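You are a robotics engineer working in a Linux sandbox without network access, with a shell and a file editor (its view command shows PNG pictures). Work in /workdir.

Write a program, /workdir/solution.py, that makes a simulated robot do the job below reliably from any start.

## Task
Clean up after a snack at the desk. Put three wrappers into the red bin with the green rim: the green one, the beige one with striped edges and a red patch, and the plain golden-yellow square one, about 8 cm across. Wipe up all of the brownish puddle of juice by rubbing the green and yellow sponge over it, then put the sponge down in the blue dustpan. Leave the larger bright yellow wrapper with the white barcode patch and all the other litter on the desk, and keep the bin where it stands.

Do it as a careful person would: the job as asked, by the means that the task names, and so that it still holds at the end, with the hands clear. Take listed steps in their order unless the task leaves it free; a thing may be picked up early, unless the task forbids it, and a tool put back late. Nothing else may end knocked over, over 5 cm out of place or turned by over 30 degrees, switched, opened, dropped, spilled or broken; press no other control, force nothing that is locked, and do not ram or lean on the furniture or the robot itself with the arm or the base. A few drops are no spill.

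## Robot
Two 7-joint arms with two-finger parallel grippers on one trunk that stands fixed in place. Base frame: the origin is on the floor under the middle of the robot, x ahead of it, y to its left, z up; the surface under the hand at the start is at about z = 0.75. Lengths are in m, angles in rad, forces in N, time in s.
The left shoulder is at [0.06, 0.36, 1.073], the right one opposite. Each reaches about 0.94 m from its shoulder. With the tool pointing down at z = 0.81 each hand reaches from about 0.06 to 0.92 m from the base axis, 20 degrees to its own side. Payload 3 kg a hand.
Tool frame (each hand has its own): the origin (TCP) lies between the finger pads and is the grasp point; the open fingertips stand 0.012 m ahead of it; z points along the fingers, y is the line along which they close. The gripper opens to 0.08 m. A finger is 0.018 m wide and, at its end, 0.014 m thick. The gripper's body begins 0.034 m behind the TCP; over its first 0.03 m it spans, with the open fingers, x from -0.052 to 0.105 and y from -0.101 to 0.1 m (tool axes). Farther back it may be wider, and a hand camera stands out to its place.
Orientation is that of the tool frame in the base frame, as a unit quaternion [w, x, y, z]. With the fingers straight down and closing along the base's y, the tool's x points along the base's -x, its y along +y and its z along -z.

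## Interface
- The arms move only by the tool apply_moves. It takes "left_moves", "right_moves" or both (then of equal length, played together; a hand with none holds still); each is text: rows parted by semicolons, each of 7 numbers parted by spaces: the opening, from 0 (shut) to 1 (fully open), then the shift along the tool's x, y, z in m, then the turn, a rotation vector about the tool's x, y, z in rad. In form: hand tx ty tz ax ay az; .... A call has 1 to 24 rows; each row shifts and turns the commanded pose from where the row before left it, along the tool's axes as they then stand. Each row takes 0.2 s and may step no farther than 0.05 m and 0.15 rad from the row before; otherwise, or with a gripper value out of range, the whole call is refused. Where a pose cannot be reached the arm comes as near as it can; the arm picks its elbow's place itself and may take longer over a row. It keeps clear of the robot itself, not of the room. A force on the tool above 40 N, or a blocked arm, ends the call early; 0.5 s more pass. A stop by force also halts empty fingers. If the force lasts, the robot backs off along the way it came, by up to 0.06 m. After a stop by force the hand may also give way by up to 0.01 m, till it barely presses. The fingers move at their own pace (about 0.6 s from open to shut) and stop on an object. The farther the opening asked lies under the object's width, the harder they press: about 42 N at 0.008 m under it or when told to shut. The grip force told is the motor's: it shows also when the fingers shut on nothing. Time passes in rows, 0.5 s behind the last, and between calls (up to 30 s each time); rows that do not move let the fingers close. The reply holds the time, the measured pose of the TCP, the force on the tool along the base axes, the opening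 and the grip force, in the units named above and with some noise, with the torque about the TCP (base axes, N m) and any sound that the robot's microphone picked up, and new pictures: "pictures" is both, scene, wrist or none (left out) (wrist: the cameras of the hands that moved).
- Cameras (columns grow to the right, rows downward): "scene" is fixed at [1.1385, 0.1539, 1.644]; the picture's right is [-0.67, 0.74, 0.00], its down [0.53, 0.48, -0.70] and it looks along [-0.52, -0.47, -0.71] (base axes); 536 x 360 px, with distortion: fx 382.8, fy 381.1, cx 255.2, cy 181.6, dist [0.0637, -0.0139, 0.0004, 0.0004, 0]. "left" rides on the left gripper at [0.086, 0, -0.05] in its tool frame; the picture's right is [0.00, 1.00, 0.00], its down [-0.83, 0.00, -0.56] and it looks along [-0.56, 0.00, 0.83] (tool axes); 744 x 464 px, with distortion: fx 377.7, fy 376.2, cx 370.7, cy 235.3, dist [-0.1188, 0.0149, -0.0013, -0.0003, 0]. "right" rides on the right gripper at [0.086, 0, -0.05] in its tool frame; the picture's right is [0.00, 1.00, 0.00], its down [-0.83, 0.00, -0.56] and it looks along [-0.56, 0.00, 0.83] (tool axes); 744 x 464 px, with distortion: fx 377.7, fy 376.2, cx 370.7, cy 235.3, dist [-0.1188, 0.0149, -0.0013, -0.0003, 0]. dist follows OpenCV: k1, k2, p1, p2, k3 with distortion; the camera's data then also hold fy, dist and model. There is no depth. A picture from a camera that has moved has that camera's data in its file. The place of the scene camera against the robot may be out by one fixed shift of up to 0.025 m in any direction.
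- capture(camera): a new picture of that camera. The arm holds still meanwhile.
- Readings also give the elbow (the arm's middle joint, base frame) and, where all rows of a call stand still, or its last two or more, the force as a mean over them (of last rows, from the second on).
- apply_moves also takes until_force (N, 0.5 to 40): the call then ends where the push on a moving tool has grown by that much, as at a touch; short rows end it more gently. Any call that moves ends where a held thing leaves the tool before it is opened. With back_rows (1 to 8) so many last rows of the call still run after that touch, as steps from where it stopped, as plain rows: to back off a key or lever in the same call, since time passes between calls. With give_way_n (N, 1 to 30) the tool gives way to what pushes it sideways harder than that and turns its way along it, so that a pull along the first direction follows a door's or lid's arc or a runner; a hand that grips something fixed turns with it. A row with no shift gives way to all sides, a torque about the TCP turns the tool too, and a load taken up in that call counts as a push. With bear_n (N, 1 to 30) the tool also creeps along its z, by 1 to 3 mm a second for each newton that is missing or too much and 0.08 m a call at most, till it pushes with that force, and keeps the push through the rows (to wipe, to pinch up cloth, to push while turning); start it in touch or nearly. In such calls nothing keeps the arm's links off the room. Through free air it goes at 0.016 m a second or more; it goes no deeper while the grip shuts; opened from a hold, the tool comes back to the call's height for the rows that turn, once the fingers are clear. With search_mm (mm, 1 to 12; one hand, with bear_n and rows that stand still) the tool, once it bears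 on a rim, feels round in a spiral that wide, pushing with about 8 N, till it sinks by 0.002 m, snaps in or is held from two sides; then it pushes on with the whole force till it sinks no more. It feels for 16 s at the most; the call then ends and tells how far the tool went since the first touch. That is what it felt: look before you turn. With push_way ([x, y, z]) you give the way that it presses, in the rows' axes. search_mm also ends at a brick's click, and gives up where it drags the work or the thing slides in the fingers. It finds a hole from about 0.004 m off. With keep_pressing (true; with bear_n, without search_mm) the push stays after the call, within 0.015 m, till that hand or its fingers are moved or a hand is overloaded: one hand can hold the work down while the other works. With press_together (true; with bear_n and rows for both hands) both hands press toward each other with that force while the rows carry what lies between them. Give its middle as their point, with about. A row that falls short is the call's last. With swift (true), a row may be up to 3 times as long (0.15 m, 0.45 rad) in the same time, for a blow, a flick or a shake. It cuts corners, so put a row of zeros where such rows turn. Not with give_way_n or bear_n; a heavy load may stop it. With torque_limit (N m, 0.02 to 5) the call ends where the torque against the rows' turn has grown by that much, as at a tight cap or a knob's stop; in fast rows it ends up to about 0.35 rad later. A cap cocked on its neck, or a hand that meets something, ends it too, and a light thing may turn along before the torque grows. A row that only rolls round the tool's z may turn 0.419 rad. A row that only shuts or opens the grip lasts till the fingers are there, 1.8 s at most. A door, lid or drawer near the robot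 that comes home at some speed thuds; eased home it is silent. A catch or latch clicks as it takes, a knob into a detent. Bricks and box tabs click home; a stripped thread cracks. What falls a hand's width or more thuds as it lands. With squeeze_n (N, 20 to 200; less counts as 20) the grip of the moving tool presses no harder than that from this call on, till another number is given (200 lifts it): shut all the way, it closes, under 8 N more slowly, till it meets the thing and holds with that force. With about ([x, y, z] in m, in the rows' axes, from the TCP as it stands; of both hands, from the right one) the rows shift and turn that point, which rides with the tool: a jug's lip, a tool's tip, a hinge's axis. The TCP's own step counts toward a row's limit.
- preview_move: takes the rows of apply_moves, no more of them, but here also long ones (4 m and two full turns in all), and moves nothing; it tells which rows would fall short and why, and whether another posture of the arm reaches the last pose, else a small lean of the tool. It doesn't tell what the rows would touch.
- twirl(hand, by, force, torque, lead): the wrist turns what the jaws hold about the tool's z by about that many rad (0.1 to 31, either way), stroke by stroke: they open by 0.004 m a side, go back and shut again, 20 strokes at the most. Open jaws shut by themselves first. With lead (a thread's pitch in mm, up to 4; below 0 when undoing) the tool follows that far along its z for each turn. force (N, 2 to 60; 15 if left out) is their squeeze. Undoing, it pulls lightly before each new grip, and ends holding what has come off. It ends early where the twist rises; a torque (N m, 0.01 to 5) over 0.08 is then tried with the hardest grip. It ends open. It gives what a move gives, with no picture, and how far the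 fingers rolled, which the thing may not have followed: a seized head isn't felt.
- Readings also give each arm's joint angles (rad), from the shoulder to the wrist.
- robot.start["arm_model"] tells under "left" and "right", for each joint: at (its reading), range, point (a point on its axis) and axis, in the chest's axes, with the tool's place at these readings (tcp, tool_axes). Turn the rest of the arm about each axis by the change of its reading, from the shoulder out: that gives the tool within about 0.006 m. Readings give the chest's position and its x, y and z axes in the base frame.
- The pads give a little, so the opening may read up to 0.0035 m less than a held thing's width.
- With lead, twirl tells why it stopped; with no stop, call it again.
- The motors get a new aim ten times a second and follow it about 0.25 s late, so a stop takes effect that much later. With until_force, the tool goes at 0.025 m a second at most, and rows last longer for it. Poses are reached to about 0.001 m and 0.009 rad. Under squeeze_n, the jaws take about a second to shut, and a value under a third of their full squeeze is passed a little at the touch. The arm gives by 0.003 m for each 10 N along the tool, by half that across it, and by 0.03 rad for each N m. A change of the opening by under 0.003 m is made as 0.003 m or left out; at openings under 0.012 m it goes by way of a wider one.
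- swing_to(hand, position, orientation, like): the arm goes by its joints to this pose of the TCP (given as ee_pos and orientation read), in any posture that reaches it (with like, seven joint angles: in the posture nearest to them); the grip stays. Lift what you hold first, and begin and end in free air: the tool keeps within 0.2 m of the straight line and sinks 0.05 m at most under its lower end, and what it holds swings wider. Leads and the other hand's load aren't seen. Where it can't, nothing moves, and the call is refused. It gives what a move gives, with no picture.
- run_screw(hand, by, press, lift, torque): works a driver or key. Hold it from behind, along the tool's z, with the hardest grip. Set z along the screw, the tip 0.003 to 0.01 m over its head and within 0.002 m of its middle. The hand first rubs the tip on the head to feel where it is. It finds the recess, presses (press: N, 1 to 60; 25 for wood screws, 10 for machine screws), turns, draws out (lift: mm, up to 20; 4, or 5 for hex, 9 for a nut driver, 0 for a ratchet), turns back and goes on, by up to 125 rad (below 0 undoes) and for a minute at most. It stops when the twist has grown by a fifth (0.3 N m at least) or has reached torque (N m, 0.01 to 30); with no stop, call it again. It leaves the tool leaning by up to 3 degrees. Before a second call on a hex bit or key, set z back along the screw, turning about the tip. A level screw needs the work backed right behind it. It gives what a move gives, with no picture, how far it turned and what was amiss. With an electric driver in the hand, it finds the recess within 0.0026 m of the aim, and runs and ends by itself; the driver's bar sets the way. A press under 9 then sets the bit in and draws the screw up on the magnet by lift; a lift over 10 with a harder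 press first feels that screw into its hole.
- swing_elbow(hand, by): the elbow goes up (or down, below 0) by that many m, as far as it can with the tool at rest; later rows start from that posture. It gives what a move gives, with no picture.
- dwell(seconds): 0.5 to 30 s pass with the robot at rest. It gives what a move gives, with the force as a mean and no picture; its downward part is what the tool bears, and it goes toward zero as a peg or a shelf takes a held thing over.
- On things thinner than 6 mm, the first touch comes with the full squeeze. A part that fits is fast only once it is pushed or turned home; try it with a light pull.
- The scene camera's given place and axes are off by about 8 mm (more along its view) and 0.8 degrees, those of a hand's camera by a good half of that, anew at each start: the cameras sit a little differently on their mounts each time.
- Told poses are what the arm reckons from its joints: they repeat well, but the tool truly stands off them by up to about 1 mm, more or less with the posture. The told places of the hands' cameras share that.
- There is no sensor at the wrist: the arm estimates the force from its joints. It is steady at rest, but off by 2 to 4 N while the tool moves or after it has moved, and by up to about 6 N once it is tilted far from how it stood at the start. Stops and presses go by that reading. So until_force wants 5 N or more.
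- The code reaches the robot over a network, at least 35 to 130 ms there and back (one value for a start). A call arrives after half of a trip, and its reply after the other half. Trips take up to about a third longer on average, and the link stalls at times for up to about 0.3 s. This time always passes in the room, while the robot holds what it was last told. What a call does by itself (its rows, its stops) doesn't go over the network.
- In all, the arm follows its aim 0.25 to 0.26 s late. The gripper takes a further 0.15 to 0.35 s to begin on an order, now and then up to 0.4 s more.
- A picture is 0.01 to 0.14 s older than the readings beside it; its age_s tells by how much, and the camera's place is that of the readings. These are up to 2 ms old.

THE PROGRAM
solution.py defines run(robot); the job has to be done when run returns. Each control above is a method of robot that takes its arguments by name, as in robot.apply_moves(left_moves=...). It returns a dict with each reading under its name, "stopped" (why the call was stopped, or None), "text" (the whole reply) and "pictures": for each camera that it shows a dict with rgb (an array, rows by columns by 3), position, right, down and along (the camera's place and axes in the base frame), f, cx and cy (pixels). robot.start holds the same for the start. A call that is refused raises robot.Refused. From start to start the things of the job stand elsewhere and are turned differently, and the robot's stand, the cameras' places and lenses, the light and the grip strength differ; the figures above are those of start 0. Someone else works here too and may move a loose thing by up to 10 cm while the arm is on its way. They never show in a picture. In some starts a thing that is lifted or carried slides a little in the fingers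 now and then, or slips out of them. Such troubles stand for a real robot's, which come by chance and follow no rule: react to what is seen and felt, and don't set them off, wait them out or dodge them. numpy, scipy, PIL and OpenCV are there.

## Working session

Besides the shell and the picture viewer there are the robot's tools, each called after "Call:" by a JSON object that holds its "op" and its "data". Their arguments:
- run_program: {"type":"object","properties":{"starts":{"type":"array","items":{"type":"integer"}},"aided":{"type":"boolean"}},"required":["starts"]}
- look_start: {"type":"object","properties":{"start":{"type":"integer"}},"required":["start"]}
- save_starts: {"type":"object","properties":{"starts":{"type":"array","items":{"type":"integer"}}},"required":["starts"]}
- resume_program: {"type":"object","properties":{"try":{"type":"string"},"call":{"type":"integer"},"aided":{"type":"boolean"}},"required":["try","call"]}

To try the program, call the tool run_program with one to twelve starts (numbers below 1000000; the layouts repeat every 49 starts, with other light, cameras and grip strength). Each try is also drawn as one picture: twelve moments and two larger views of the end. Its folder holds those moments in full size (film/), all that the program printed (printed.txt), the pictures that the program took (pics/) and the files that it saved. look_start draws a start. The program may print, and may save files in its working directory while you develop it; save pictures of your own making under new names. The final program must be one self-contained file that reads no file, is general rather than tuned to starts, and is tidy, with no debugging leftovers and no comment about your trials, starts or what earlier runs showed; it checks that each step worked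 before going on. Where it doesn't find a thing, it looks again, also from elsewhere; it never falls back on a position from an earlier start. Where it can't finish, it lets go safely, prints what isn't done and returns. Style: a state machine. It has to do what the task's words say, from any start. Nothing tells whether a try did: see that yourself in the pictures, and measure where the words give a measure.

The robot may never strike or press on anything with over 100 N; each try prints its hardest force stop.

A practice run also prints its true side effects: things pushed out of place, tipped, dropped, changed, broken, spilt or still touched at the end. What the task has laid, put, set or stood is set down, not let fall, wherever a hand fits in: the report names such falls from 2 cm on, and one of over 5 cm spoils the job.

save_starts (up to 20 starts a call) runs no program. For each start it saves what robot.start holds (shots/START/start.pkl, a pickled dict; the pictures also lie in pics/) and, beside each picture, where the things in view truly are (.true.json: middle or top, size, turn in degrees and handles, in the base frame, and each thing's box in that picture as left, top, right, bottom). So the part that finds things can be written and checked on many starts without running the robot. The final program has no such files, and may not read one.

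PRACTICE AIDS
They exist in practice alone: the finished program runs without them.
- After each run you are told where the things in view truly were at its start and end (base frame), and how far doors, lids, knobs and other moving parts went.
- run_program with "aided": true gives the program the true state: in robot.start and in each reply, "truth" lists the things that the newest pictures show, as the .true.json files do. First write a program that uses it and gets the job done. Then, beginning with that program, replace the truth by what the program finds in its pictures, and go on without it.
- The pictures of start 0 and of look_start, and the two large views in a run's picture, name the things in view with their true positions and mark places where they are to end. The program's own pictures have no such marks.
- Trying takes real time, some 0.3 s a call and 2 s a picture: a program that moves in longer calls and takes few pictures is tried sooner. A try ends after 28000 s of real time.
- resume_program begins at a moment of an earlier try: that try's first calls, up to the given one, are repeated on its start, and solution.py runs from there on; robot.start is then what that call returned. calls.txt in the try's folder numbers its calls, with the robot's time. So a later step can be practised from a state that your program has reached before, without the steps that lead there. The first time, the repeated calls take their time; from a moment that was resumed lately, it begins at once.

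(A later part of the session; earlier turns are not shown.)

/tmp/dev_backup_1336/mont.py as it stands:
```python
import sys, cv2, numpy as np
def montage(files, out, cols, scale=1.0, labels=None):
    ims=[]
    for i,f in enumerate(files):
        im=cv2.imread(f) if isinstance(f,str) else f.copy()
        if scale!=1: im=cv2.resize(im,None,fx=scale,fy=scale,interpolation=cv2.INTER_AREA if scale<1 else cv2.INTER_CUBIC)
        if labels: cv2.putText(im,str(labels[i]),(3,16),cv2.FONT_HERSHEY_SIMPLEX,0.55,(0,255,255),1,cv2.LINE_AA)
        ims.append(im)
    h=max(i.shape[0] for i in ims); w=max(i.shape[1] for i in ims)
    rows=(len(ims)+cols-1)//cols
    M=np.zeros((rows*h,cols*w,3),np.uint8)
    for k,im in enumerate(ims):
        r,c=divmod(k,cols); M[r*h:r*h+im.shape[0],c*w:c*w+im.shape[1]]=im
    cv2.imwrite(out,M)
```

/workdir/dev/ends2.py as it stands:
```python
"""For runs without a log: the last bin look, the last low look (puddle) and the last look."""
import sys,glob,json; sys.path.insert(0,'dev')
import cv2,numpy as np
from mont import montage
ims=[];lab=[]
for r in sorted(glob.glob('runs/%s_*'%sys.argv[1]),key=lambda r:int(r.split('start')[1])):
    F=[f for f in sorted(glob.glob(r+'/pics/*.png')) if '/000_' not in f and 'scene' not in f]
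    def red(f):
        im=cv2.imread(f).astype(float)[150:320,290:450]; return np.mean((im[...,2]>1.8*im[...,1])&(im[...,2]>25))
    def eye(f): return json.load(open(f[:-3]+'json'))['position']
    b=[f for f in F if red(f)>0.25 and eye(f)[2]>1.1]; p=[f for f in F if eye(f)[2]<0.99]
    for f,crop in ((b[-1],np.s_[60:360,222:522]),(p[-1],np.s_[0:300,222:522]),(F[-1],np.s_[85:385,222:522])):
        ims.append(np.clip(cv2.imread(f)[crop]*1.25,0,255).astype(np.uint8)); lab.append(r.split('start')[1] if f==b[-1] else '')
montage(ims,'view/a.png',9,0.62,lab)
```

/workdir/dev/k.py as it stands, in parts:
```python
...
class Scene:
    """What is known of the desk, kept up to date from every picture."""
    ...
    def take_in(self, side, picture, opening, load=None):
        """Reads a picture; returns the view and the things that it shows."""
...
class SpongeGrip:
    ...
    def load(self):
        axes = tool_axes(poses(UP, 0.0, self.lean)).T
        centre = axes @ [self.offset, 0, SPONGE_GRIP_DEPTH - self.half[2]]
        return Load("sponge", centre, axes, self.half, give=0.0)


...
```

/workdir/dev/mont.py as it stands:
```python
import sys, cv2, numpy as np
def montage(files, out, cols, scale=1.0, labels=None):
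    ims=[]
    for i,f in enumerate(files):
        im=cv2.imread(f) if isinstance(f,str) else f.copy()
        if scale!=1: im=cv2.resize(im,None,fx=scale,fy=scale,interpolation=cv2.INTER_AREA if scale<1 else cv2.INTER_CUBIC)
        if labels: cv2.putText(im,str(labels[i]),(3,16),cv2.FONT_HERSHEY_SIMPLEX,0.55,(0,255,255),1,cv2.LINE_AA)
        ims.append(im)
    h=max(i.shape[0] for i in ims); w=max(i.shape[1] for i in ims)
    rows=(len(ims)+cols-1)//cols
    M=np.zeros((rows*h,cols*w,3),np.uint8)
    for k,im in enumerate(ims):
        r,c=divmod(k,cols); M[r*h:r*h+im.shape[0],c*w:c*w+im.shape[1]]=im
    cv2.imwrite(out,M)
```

Call:
{"op": "run_program", "data": {"starts": [60307,60308,60311,60313,60314,60316]}}

```text
start 60307: the program ran to its end; ended at 190 s after 83 calls; force stops 0; side effects: none; picture: runs/055_start60307/film.png
truly, at the start (base frame, m): toffee wrapper middle [0.367, -0.072, 0.757], turned -91.0 degrees; red bin middle [0.78, -0.342, 0.849], turned -89.0 degrees; pea snack wrapper middle [0.646, -0.023, 0.755], turned 149.0 degrees; cake wrapper middle [0.807, -0.028, 0.754], turned 48.0 degrees; sponge middle [0.608, -0.15, 0.766]; desk dustpan middle [0.809, -0.591, 0.778], turned 90.0 degrees; green bin ring middle [0.78, -0.342, 0.938], turned -89.0 degrees
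truly, at the end (base frame, m): toffee wrapper middle [0.789, -0.338, 0.773]; red bin middle [0.778, -0.336, 0.849], turned -82.0 degrees; pea snack wrapper middle [0.761, -0.346, 0.758]; cake wrapper middle [0.772, -0.338, 0.762]; sponge middle [0.802, -0.651, 0.769], turned 179.0 degrees; desk dustpan middle [0.809, -0.591, 0.778], turned 90.0 degrees

start 60308: the program ran to its end; ended at 189 s after 85 calls; force stops 0; side effects: none; picture: runs/055_start60308/film.png
truly, at the start (base frame, m): toffee wrapper middle [0.27, -0.029, 0.757], turned -6.0 degrees; red bin middle [0.656, -0.269, 0.849], turned -175.0 degrees; pea snack wrapper middle [0.507, -0.006, 0.755], turned 70.0 degrees; cake wrapper middle [0.664, 0.005, 0.754], turned -137.0 degrees; sponge middle [0.45, -0.133, 0.766]; desk dustpan middle [0.703, -0.56, 0.778], turned 176.0 degrees; green bin ring middle [0.656, -0.269, 0.938], turned -175.0 degrees; wafer wrapper middle [0.42, -0.393, 0.756], turned -39.0 degrees
truly, at the end (base frame, m): toffee wrapper middle [0.646, -0.239, 0.773]; red bin middle [0.656, -0.269, 0.849], turned -175.0 degrees; pea snack wrapper middle [0.637, -0.295, 0.758]; cake wrapper middle [0.662, -0.273, 0.764]; sponge middle [0.753, -0.564, 0.769], turned -10.0 degrees; desk dustpan middle [0.703, -0.56, 0.778], turned 176.0 degrees; green bin ring middle [0.656, -0.269, 0.938], turned -175.0 degrees; wafer wrapper middle [0.42, -0.393, 0.756], turned -39.0 degrees

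start 60311: the program ran to its end; ended at 186 s after 85 calls; force stops 0; side effects: none; picture: runs/055_start60311/film.png
truly, at the start (base frame, m): toffee wrapper middle [0.379, -0.074, 0.757], turned 133.0 degrees; red bin middle [0.78, -0.25, 0.849], turned -90.0 degrees; pea snack wrapper middle [0.527, -0.005, 0.755], turned 160.0 degrees; cake wrapper middle [0.839, -0.017, 0.754], turned -114.0 degrees; sponge middle [0.569, -0.153, 0.766]; desk dustpan middle [0.789, -0.631, 0.778], turned 173.0 degrees; green bin ring middle [0.78, -0.25, 0.938], turned -90.0 degrees
truly, at the end (base frame, m): toffee wrapper middle [0.774, -0.248, 0.775]; red bin middle [0.78, -0.25, 0.849], turned -90.0 degrees; pea snack wrapper middle [0.767, -0.25, 0.758]; cake wrapper middle [0.779, -0.256, 0.761]; sponge middle [0.834, -0.632, 0.769], turned 170.0 degrees; desk dustpan middle [0.789, -0.631, 0.778], turned 173.0 degrees

start 60313: the program ran to its end; ended at 197 s after 88 calls; force stops 1, the hardest at 40 N; side effects: none; picture: runs/055_start60313/film.png
truly, at the start (base frame, m): toffee wrapper middle [0.245, -0.103, 0.757], turned 112.0 degrees; red bin middle [0.722, -0.253, 0.849], turned -174.0 degrees; pea snack wrapper middle [0.5, 0.004, 0.755], turned -159.0 degrees; cake wrapper middle [0.701, 0.018, 0.754], turned -20.0 degrees; sponge middle [0.5, -0.144, 0.766]; desk dustpan middle [0.765, -0.535, 0.778], turned 0.0 degrees; green bin ring middle [0.722, -0.253, 0.938], turned -174.0 degrees; pink star cap middle [0.928, -0.084, 0.994], turned -90.0 degrees; cupcake lid middle [0.927, -0.084, 0.87], turned -90.0 degrees
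truly, at the end (base frame, m): toffee wrapper middle [0.722, -0.254, 0.774]; red bin middle [0.722, -0.253, 0.849], turned -174.0 degrees; pea snack wrapper middle [0.756, -0.256, 0.758]; cake wrapper middle [0.73, -0.255, 0.763]; sponge middle [0.713, -0.535, 0.769], turned -8.0 degrees; desk dustpan middle [0.765, -0.535, 0.778], turned 0.0 degrees; wafer wrapper middle [0.42, -0.393, 0.756], turned -39.0 degrees

start 60314: the program ran to its end; ended at 201 s after 85 calls; force stops 0; side effects: none; picture: runs/055_start60314/film.png
truly, at the start (base frame, m): toffee wrapper middle [0.406, -0.075, 0.757], turned -45.0 degrees; red bin middle [0.73, -0.25, 0.849], turned -90.0 degrees; pea snack wrapper middle [0.605, -0.013, 0.755], turned 15.0 degrees; cake wrapper middle [0.745, 0.013, 0.754], turned -13.0 degrees; sponge middle [0.533, -0.162, 0.766]; desk dustpan middle [0.761, -0.564, 0.778], turned -39.0 degrees; green bin ring middle [0.73, -0.25, 0.938], turned -90.0 degrees
truly, at the end (base frame, m): toffee wrapper middle [0.713, -0.259, 0.771]; red bin middle [0.73, -0.25, 0.849], turned -90.0 degrees; pea snack wrapper middle [0.759, -0.267, 0.759]; cake wrapper middle [0.729, -0.251, 0.763]; sponge middle [0.717, -0.535, 0.769], turned 159.0 degrees; desk dustpan middle [0.761, -0.564, 0.778], turned -39.0 degrees

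start 60316: the program ran to its end; ended at 195 s after 87 calls; force stops 0; side effects: none; picture: runs/055_start60316/film.png
truly, at the start (base frame, m): toffee wrapper middle [0.345, -0.091, 0.757], turned 102.0 degrees; red bin middle [0.777, -0.244, 0.849], turned 97.0 degrees; pea snack wrapper middle [0.515, -0.063, 0.755], turned -147.0 degrees; cake wrapper middle [0.69, 0.004, 0.754], turned -9.0 degrees; sponge middle [0.571, -0.218, 0.766]; desk dustpan middle [0.812, -0.578, 0.778], turned -165.0 degrees
truly, at the end (base frame, m): toffee wrapper middle [0.773, -0.274, 0.778]; red bin middle [0.777, -0.244, 0.849], turned 97.0 degrees; pea snack wrapper middle [0.805, -0.259, 0.759]; cake wrapper middle [0.777, -0.255, 0.764]; sponge middle [0.856, -0.563, 0.769], turned 173.0 degrees; desk dustpan middle [0.812, -0.578, 0.778], turned -165.0 degrees
```

```bash
cd /workdir; cat runs/05[45]_*/printed.txt | head; python3 dev/ends2.py '05[45]'; for r in runs/*; do s=${r##*start}; s=${s%%_*}; if [ $((s % 49)) = 37 ] 2>/dev/null; then echo $r $(ls $r/log.txt 2>/dev/null) $(grep -c "TRUTH red bin" $r/log.txt 2>/dev/null); fi; done; python3 - <<'P'
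import sys,glob,json; sys.path.insert(0,'dev')
import k, cv2, numpy as np
sc=k.Scene()
for f in sorted(glob.glob('runs/055_start60307/pics/*_right.png')):
    p=json.load(open(f[:-3]+'json')); p['rgb']=cv2.imread(f)[...,::-1].copy()
    try:
        v,seen=sc.take_in('right',p,0.08 if len(sc.camera_fits['right'])<4 else 0.07)
    except Exception as e: print(f,e); continue
    if 'bin' in seen: print(f.split('/')[-1],np.round(v.eye,2),np.round(seen['bin'].centre[:2],3),seen['bin'].whole)
P
```

```text
runs/024_start1997
runs/040_start784037
runs/041_start4937 runs/041_start4937/log.txt 0
runs/041_start4986 runs/041_start4986/log.txt 0
runs/041_start784037 runs/041_start784037/log.txt 0
runs/042_start784037
runs/043_start784037
runs/044_start784037
runs/045_start784037
runs/046_start784037
runs/047_start784037
runs/055_start60307
000_right.png [ 0.41 -0.44  1.28] [ 0.778 -0.348] True
004_right.png [ 0.59 -0.29  1.33] [ 0.778 -0.345] True
006_right.png [ 0.66 -0.33  1.2 ] [ 0.777 -0.345] True
018_right.png [ 0.7  -0.35  1.18] [ 0.778 -0.344] True
026_right.png [ 0.65 -0.34  1.22] [ 0.778 -0.345] True
038_right.png [ 0.7  -0.34  1.18] [ 0.778 -0.344] True
046_right.png [ 0.65 -0.35  1.21] [ 0.776 -0.338] True
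048_right.png [ 0.45 -0.11  1.26] [ 0.776 -0.341] False
060_right.png [ 0.7  -0.34  1.19] [ 0.776 -0.338] False
068_right.png [ 0.65 -0.34  1.22] [ 0.775 -0.34 ] True
```

View /workdir/view/a.png

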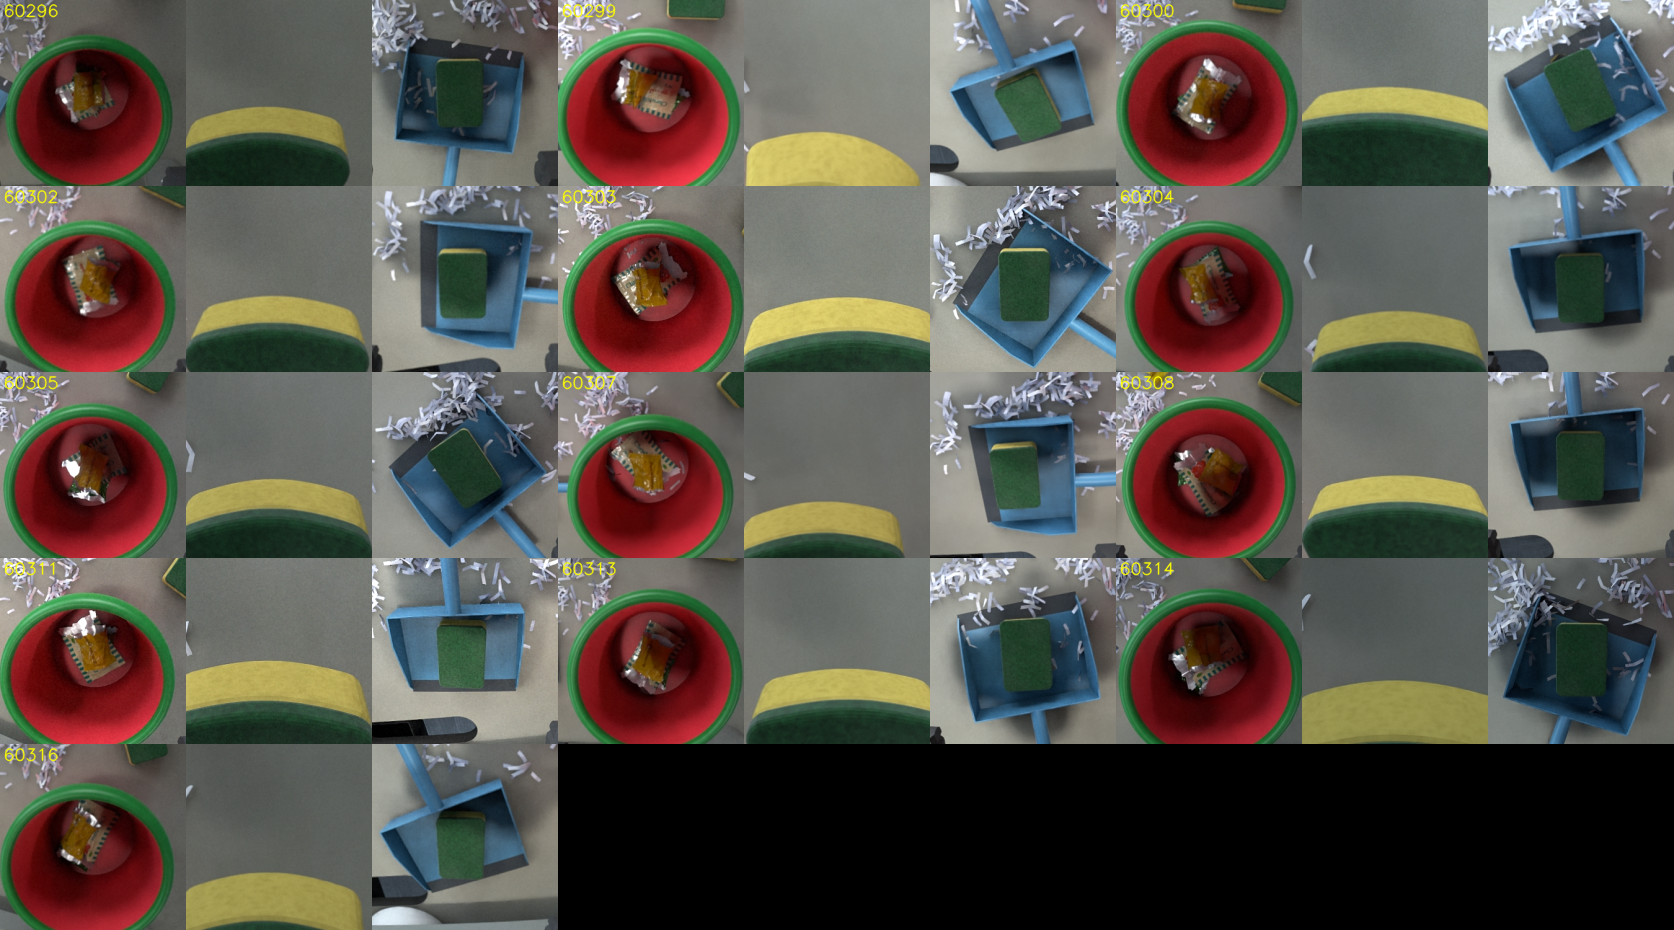

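View /workdir/runs/055_start60307/film.png

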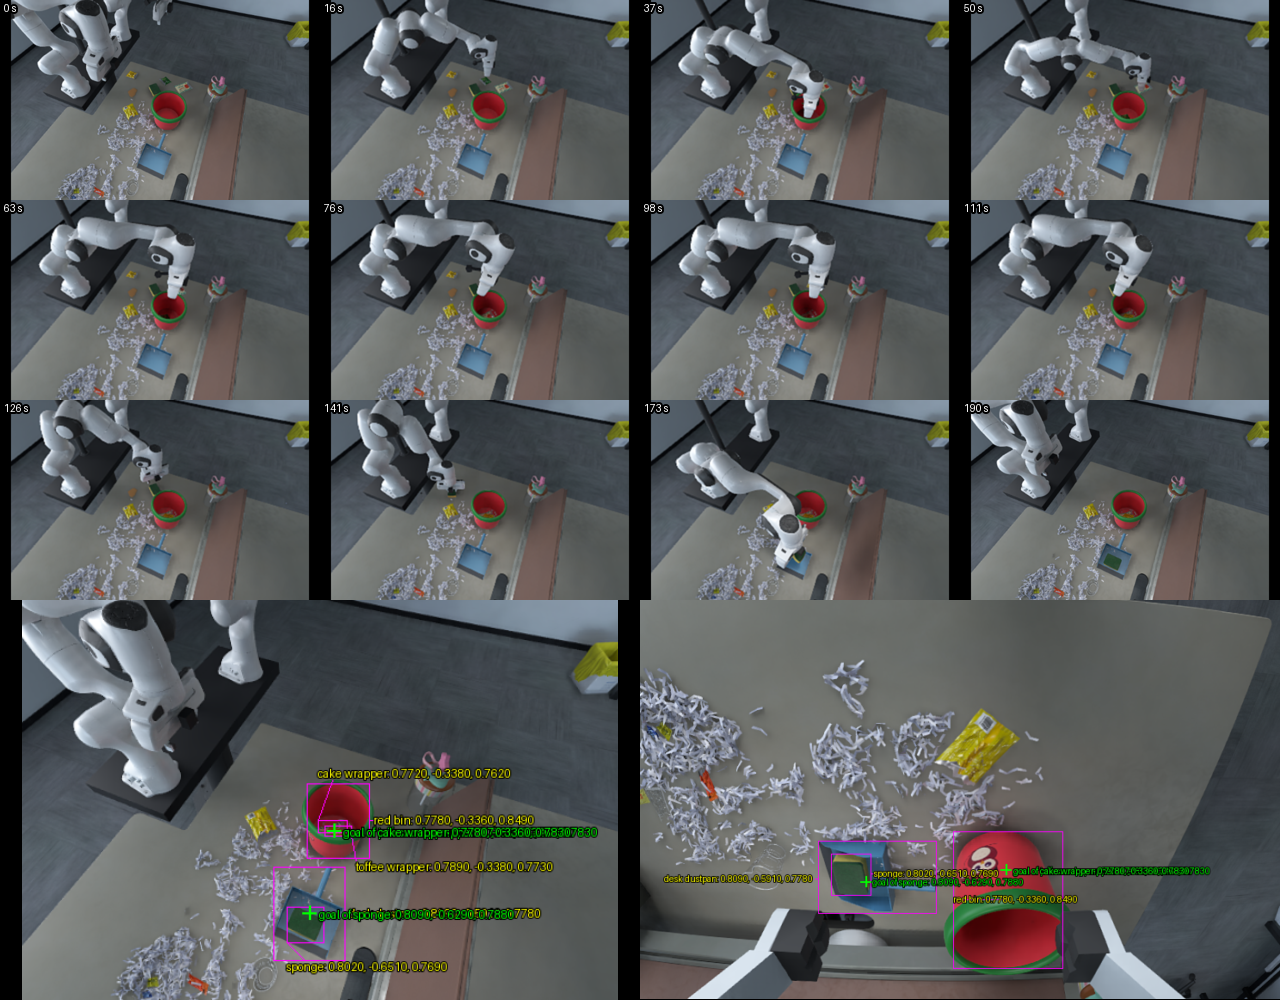

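Call:
{"op": "run_program", "data": {"starts": [60356,60405,122537,245037,367537,490037,612537,857537]}}

```text
start 60356: the program ran to its end; ended at 185 s after 82 calls; force stops 0; side effects: none; picture: runs/056_start60356/film.png
truly, at the start (base frame, m): toffee wrapper middle [0.367, -0.072, 0.757], turned -91.0 degrees; red bin middle [0.78, -0.342, 0.849], turned -89.0 degrees; pea snack wrapper middle [0.646, -0.023, 0.755], turned 149.0 degrees; cake wrapper middle [0.807, -0.028, 0.754], turned 48.0 degrees; sponge middle [0.608, -0.15, 0.766]; desk dustpan middle [0.809, -0.591, 0.778], turned 90.0 degrees; green bin ring middle [0.78, -0.342, 0.938], turned -89.0 degrees
truly, at the end (base frame, m): toffee wrapper middle [0.791, -0.369, 0.778]; red bin middle [0.78, -0.344, 0.849], turned -86.0 degrees; pea snack wrapper middle [0.795, -0.343, 0.758]; cake wrapper middle [0.775, -0.347, 0.763]; sponge middle [0.803, -0.645, 0.769], turned 150.0 degrees; desk dustpan middle [0.809, -0.591, 0.778], turned 90.0 degrees

start 60405: the program ran to its end; ended at 182 s after 83 calls; force stops 0; side effects: none; picture: runs/056_start60405/film.png
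truly, at the start (base frame, m): toffee wrapper middle [0.367, -0.072, 0.757], turned -91.0 degrees; red bin middle [0.78, -0.342, 0.849], turned -89.0 degrees; pea snack wrapper middle [0.646, -0.023, 0.755], turned 149.0 degrees; cake wrapper middle [0.807, -0.028, 0.754], turned 48.0 degrees; sponge middle [0.608, -0.15, 0.766]; desk dustpan middle [0.809, -0.591, 0.778], turned 90.0 degrees
truly, at the end (base frame, m): toffee wrapper middle [0.814, -0.356, 0.779]; red bin middle [0.781, -0.344, 0.849], turned -89.0 degrees; pea snack wrapper middle [0.8, -0.366, 0.759]; cake wrapper middle [0.782, -0.341, 0.764]; sponge middle [0.801, -0.644, 0.769], turned 152.0 degrees; desk dustpan middle [0.809, -0.591, 0.778], turned 90.0 degrees

start 122537: the program ran to its end; ended at 184 s after 84 calls; force stops 0; side effects: none; picture: runs/056_start122537/film.png
truly, at the start (base frame, m): toffee wrapper middle [0.367, -0.072, 0.757], turned -91.0 degrees; red bin middle [0.78, -0.342, 0.849], turned -89.0 degrees; pea snack wrapper middle [0.646, -0.022, 0.755], turned 149.0 degrees; cake wrapper middle [0.807, -0.028, 0.754], turned 48.0 degrees; sponge middle [0.608, -0.15, 0.766]; desk dustpan middle [0.809, -0.591, 0.778], turned 90.0 degrees; green bin ring middle [0.78, -0.342, 0.938], turned -89.0 degrees; wafer wrapper middle [0.52, -0.393, 0.756], turned -39.0 degrees
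truly, at the end (base frame, m): toffee wrapper middle [0.83, -0.347, 0.781]; red bin middle [0.78, -0.342, 0.849], turned -89.0 degrees; pea snack wrapper middle [0.789, -0.34, 0.758]; cake wrapper middle [0.779, -0.341, 0.763]; sponge middle [0.801, -0.64, 0.769], turned 96.0 degrees; desk dustpan middle [0.809, -0.591, 0.778], turned 90.0 degrees

start 245037: the program ran to its end; ended at 195 s after 85 calls; force stops 0; side effects: none; picture: runs/056_start245037/film.png
truly, at the start (base frame, m): toffee wrapper middle [0.367, -0.072, 0.757], turned -91.0 degrees; red bin middle [0.78, -0.342, 0.849], turned -89.0 degrees; pea snack wrapper middle [0.646, -0.023, 0.755], turned 149.0 degrees; cake wrapper middle [0.807, -0.028, 0.754], turned 48.0 degrees; sponge middle [0.608, -0.15, 0.766]; desk dustpan middle [0.809, -0.591, 0.778], turned 90.0 degrees; green bin ring middle [0.78, -0.342, 0.938], turned -89.0 degrees; wafer wrapper middle [0.52, -0.393, 0.756], turned -39.0 degrees
truly, at the end (base frame, m): red bin middle [0.78, -0.342, 0.849], turned -89.0 degrees; pea snack wrapper middle [0.752, -0.342, 0.758]; cake wrapper middle [0.785, -0.368, 0.775]; sponge middle [0.803, -0.638, 0.769]; desk dustpan middle [0.809, -0.591, 0.778], turned 90.0 degrees

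start 367537: the program ran to its end; ended at 188 s after 84 calls; force stops 0; side effects: none; picture: runs/056_start367537/film.png
truly, at the start (base frame, m): toffee wrapper middle [0.367, -0.072, 0.757], turned -91.0 degrees; red bin middle [0.78, -0.342, 0.849], turned -89.0 degrees; pea snack wrapper middle [0.646, -0.022, 0.755], turned 149.0 degrees; cake wrapper middle [0.807, -0.028, 0.754], turned 48.0 degrees; sponge middle [0.608, -0.15, 0.766]; desk dustpan middle [0.809, -0.591, 0.778], turned 90.0 degrees; green bin ring middle [0.78, -0.342, 0.938], turned -89.0 degrees
truly, at the end (base frame, m): toffee wrapper middle [0.77, -0.349, 0.776]; red bin middle [0.78, -0.342, 0.849], turned -89.0 degrees; pea snack wrapper middle [0.81, -0.331, 0.759]; cake wrapper middle [0.768, -0.34, 0.762]; sponge middle [0.804, -0.649, 0.769], turned 166.0 degrees; desk dustpan middle [0.809, -0.591, 0.778], turned 90.0 degrees

start 490037: the program ran to its end; ended at 180 s after 82 calls; force stops 0; side effects: none; picture: runs/056_start490037/film.png
truly, at the start (base frame, m): toffee wrapper middle [0.367, -0.072, 0.757], turned -91.0 degrees; red bin middle [0.78, -0.342, 0.849], turned -89.0 degrees; pea snack wrapper middle [0.646, -0.023, 0.755], turned 149.0 degrees; cake wrapper middle [0.807, -0.028, 0.754], turned 48.0 degrees; sponge middle [0.608, -0.15, 0.766]; desk dustpan middle [0.809, -0.591, 0.778], turned 90.0 degrees; green bin ring middle [0.78, -0.342, 0.938], turned -89.0 degrees; wafer wrapper middle [0.52, -0.393, 0.756], turned -39.0 degrees
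truly, at the end (base frame, m): toffee wrapper middle [0.788, -0.34, 0.777]; red bin middle [0.78, -0.342, 0.849], turned -89.0 degrees; pea snack wrapper middle [0.775, -0.326, 0.758]; cake wrapper middle [0.773, -0.347, 0.762]; sponge middle [0.8, -0.646, 0.769], turned -180.0 degrees; desk dustpan middle [0.809, -0.591, 0.778], turned 90.0 degrees

start 612537: the program ran to its end; ended at 186 s after 84 calls; force stops 0; side effects: none; picture: runs/056_start612537/film.png
truly, at the start (base frame, m): toffee wrapper middle [0.367, -0.072, 0.757], turned -91.0 degrees; red bin middle [0.78, -0.342, 0.849], turned -89.0 degrees; pea snack wrapper middle [0.646, -0.022, 0.755], turned 149.0 degrees; cake wrapper middle [0.807, -0.028, 0.754], turned 48.0 degrees; sponge middle [0.608, -0.15, 0.766]; desk dustpan middle [0.809, -0.591, 0.778], turned 90.0 degrees; green bin ring middle [0.78, -0.342, 0.938], turned -89.0 degrees
truly, at the end (base frame, m): red bin middle [0.78, -0.342, 0.849], turned -89.0 degrees; pea snack wrapper middle [0.798, -0.337, 0.758]; cake wrapper middle [0.769, -0.344, 0.767]; sponge middle [0.799, -0.642, 0.769], turned 148.0 degrees; desk dustpan middle [0.809, -0.591, 0.778], turned 90.0 degrees

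start 857537: the program ran to its end; ended at 184 s after 84 calls; force stops 0; side effects: none; picture: runs/056_start857537/film.png
truly, at the start (base frame, m): toffee wrapper middle [0.367, -0.072, 0.757], turned -91.0 degrees; red bin middle [0.78, -0.342, 0.849], turned -89.0 degrees; pea snack wrapper middle [0.646, -0.022, 0.755], turned 149.0 degrees; cake wrapper middle [0.807, -0.028, 0.754], turned 48.0 degrees; sponge middle [0.608, -0.15, 0.766]; desk dustpan middle [0.809, -0.591, 0.778], turned 90.0 degrees; green bin ring middle [0.78, -0.342, 0.938], turned -89.0 degrees; wafer wrapper middle [0.52, -0.393, 0.756], turned -39.0 degrees
truly, at the end (base frame, m): toffee wrapper middle [0.792, -0.327, 0.776]; red bin middle [0.781, -0.342, 0.849], turned -88.0 degrees; pea snack wrapper middle [0.78, -0.347, 0.757]; cake wrapper middle [0.777, -0.335, 0.763]; sponge middle [0.806, -0.639, 0.769], turned 142.0 degrees; desk dustpan middle [0.809, -0.591, 0.778], turned 90.0 degrees
```

```bash
cd /workdir; cat runs/05[1-6]_*/printed.txt | wc -c; python3 dev/ends2.py 056; cmp solution.py dev/k.py && for r in runs/05[1-6]_*; do cmp -s solution.py $r/solution.py || echo differs $r; done; ls -d runs/05[1-6]_* | wc -l; for r in runs/05[1-6]_*; do s=${r##*start}; n=$(ls -d runs/*_start$s | wc -l); [ $n -gt 1 ] && echo repeated $s; done
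```

```text
0
57
```

View /workdir/view/a.png

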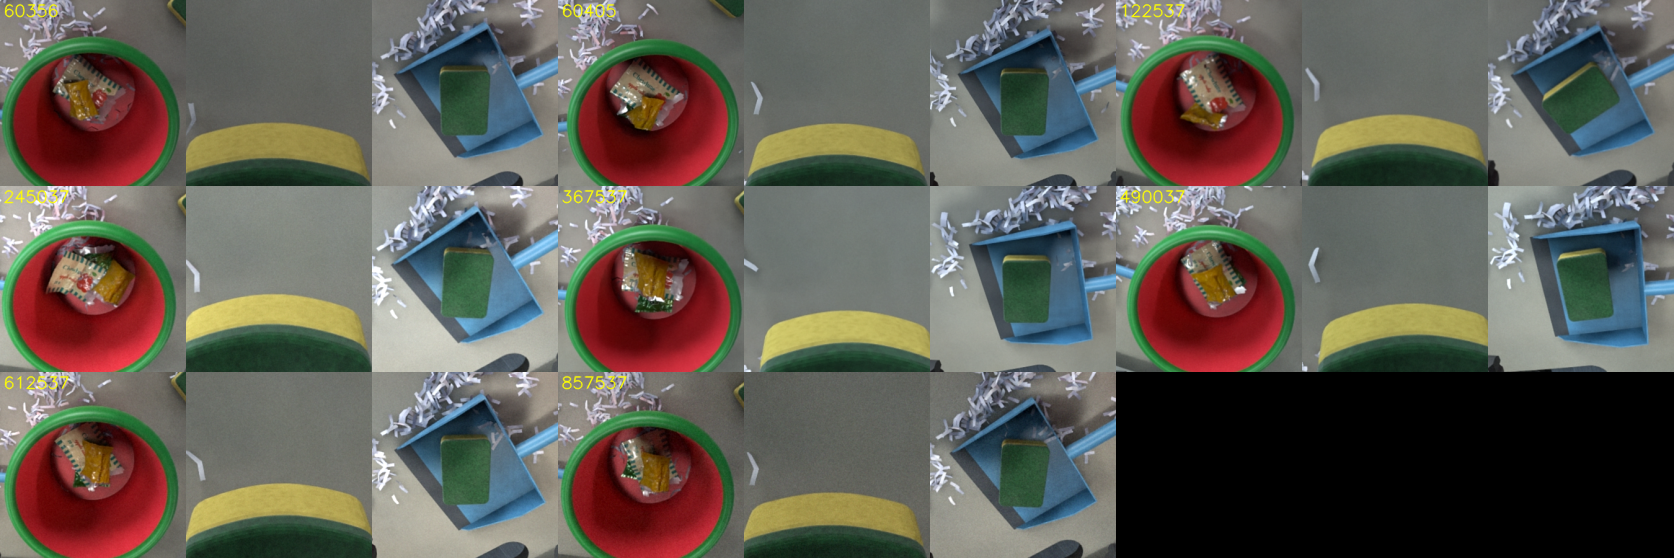

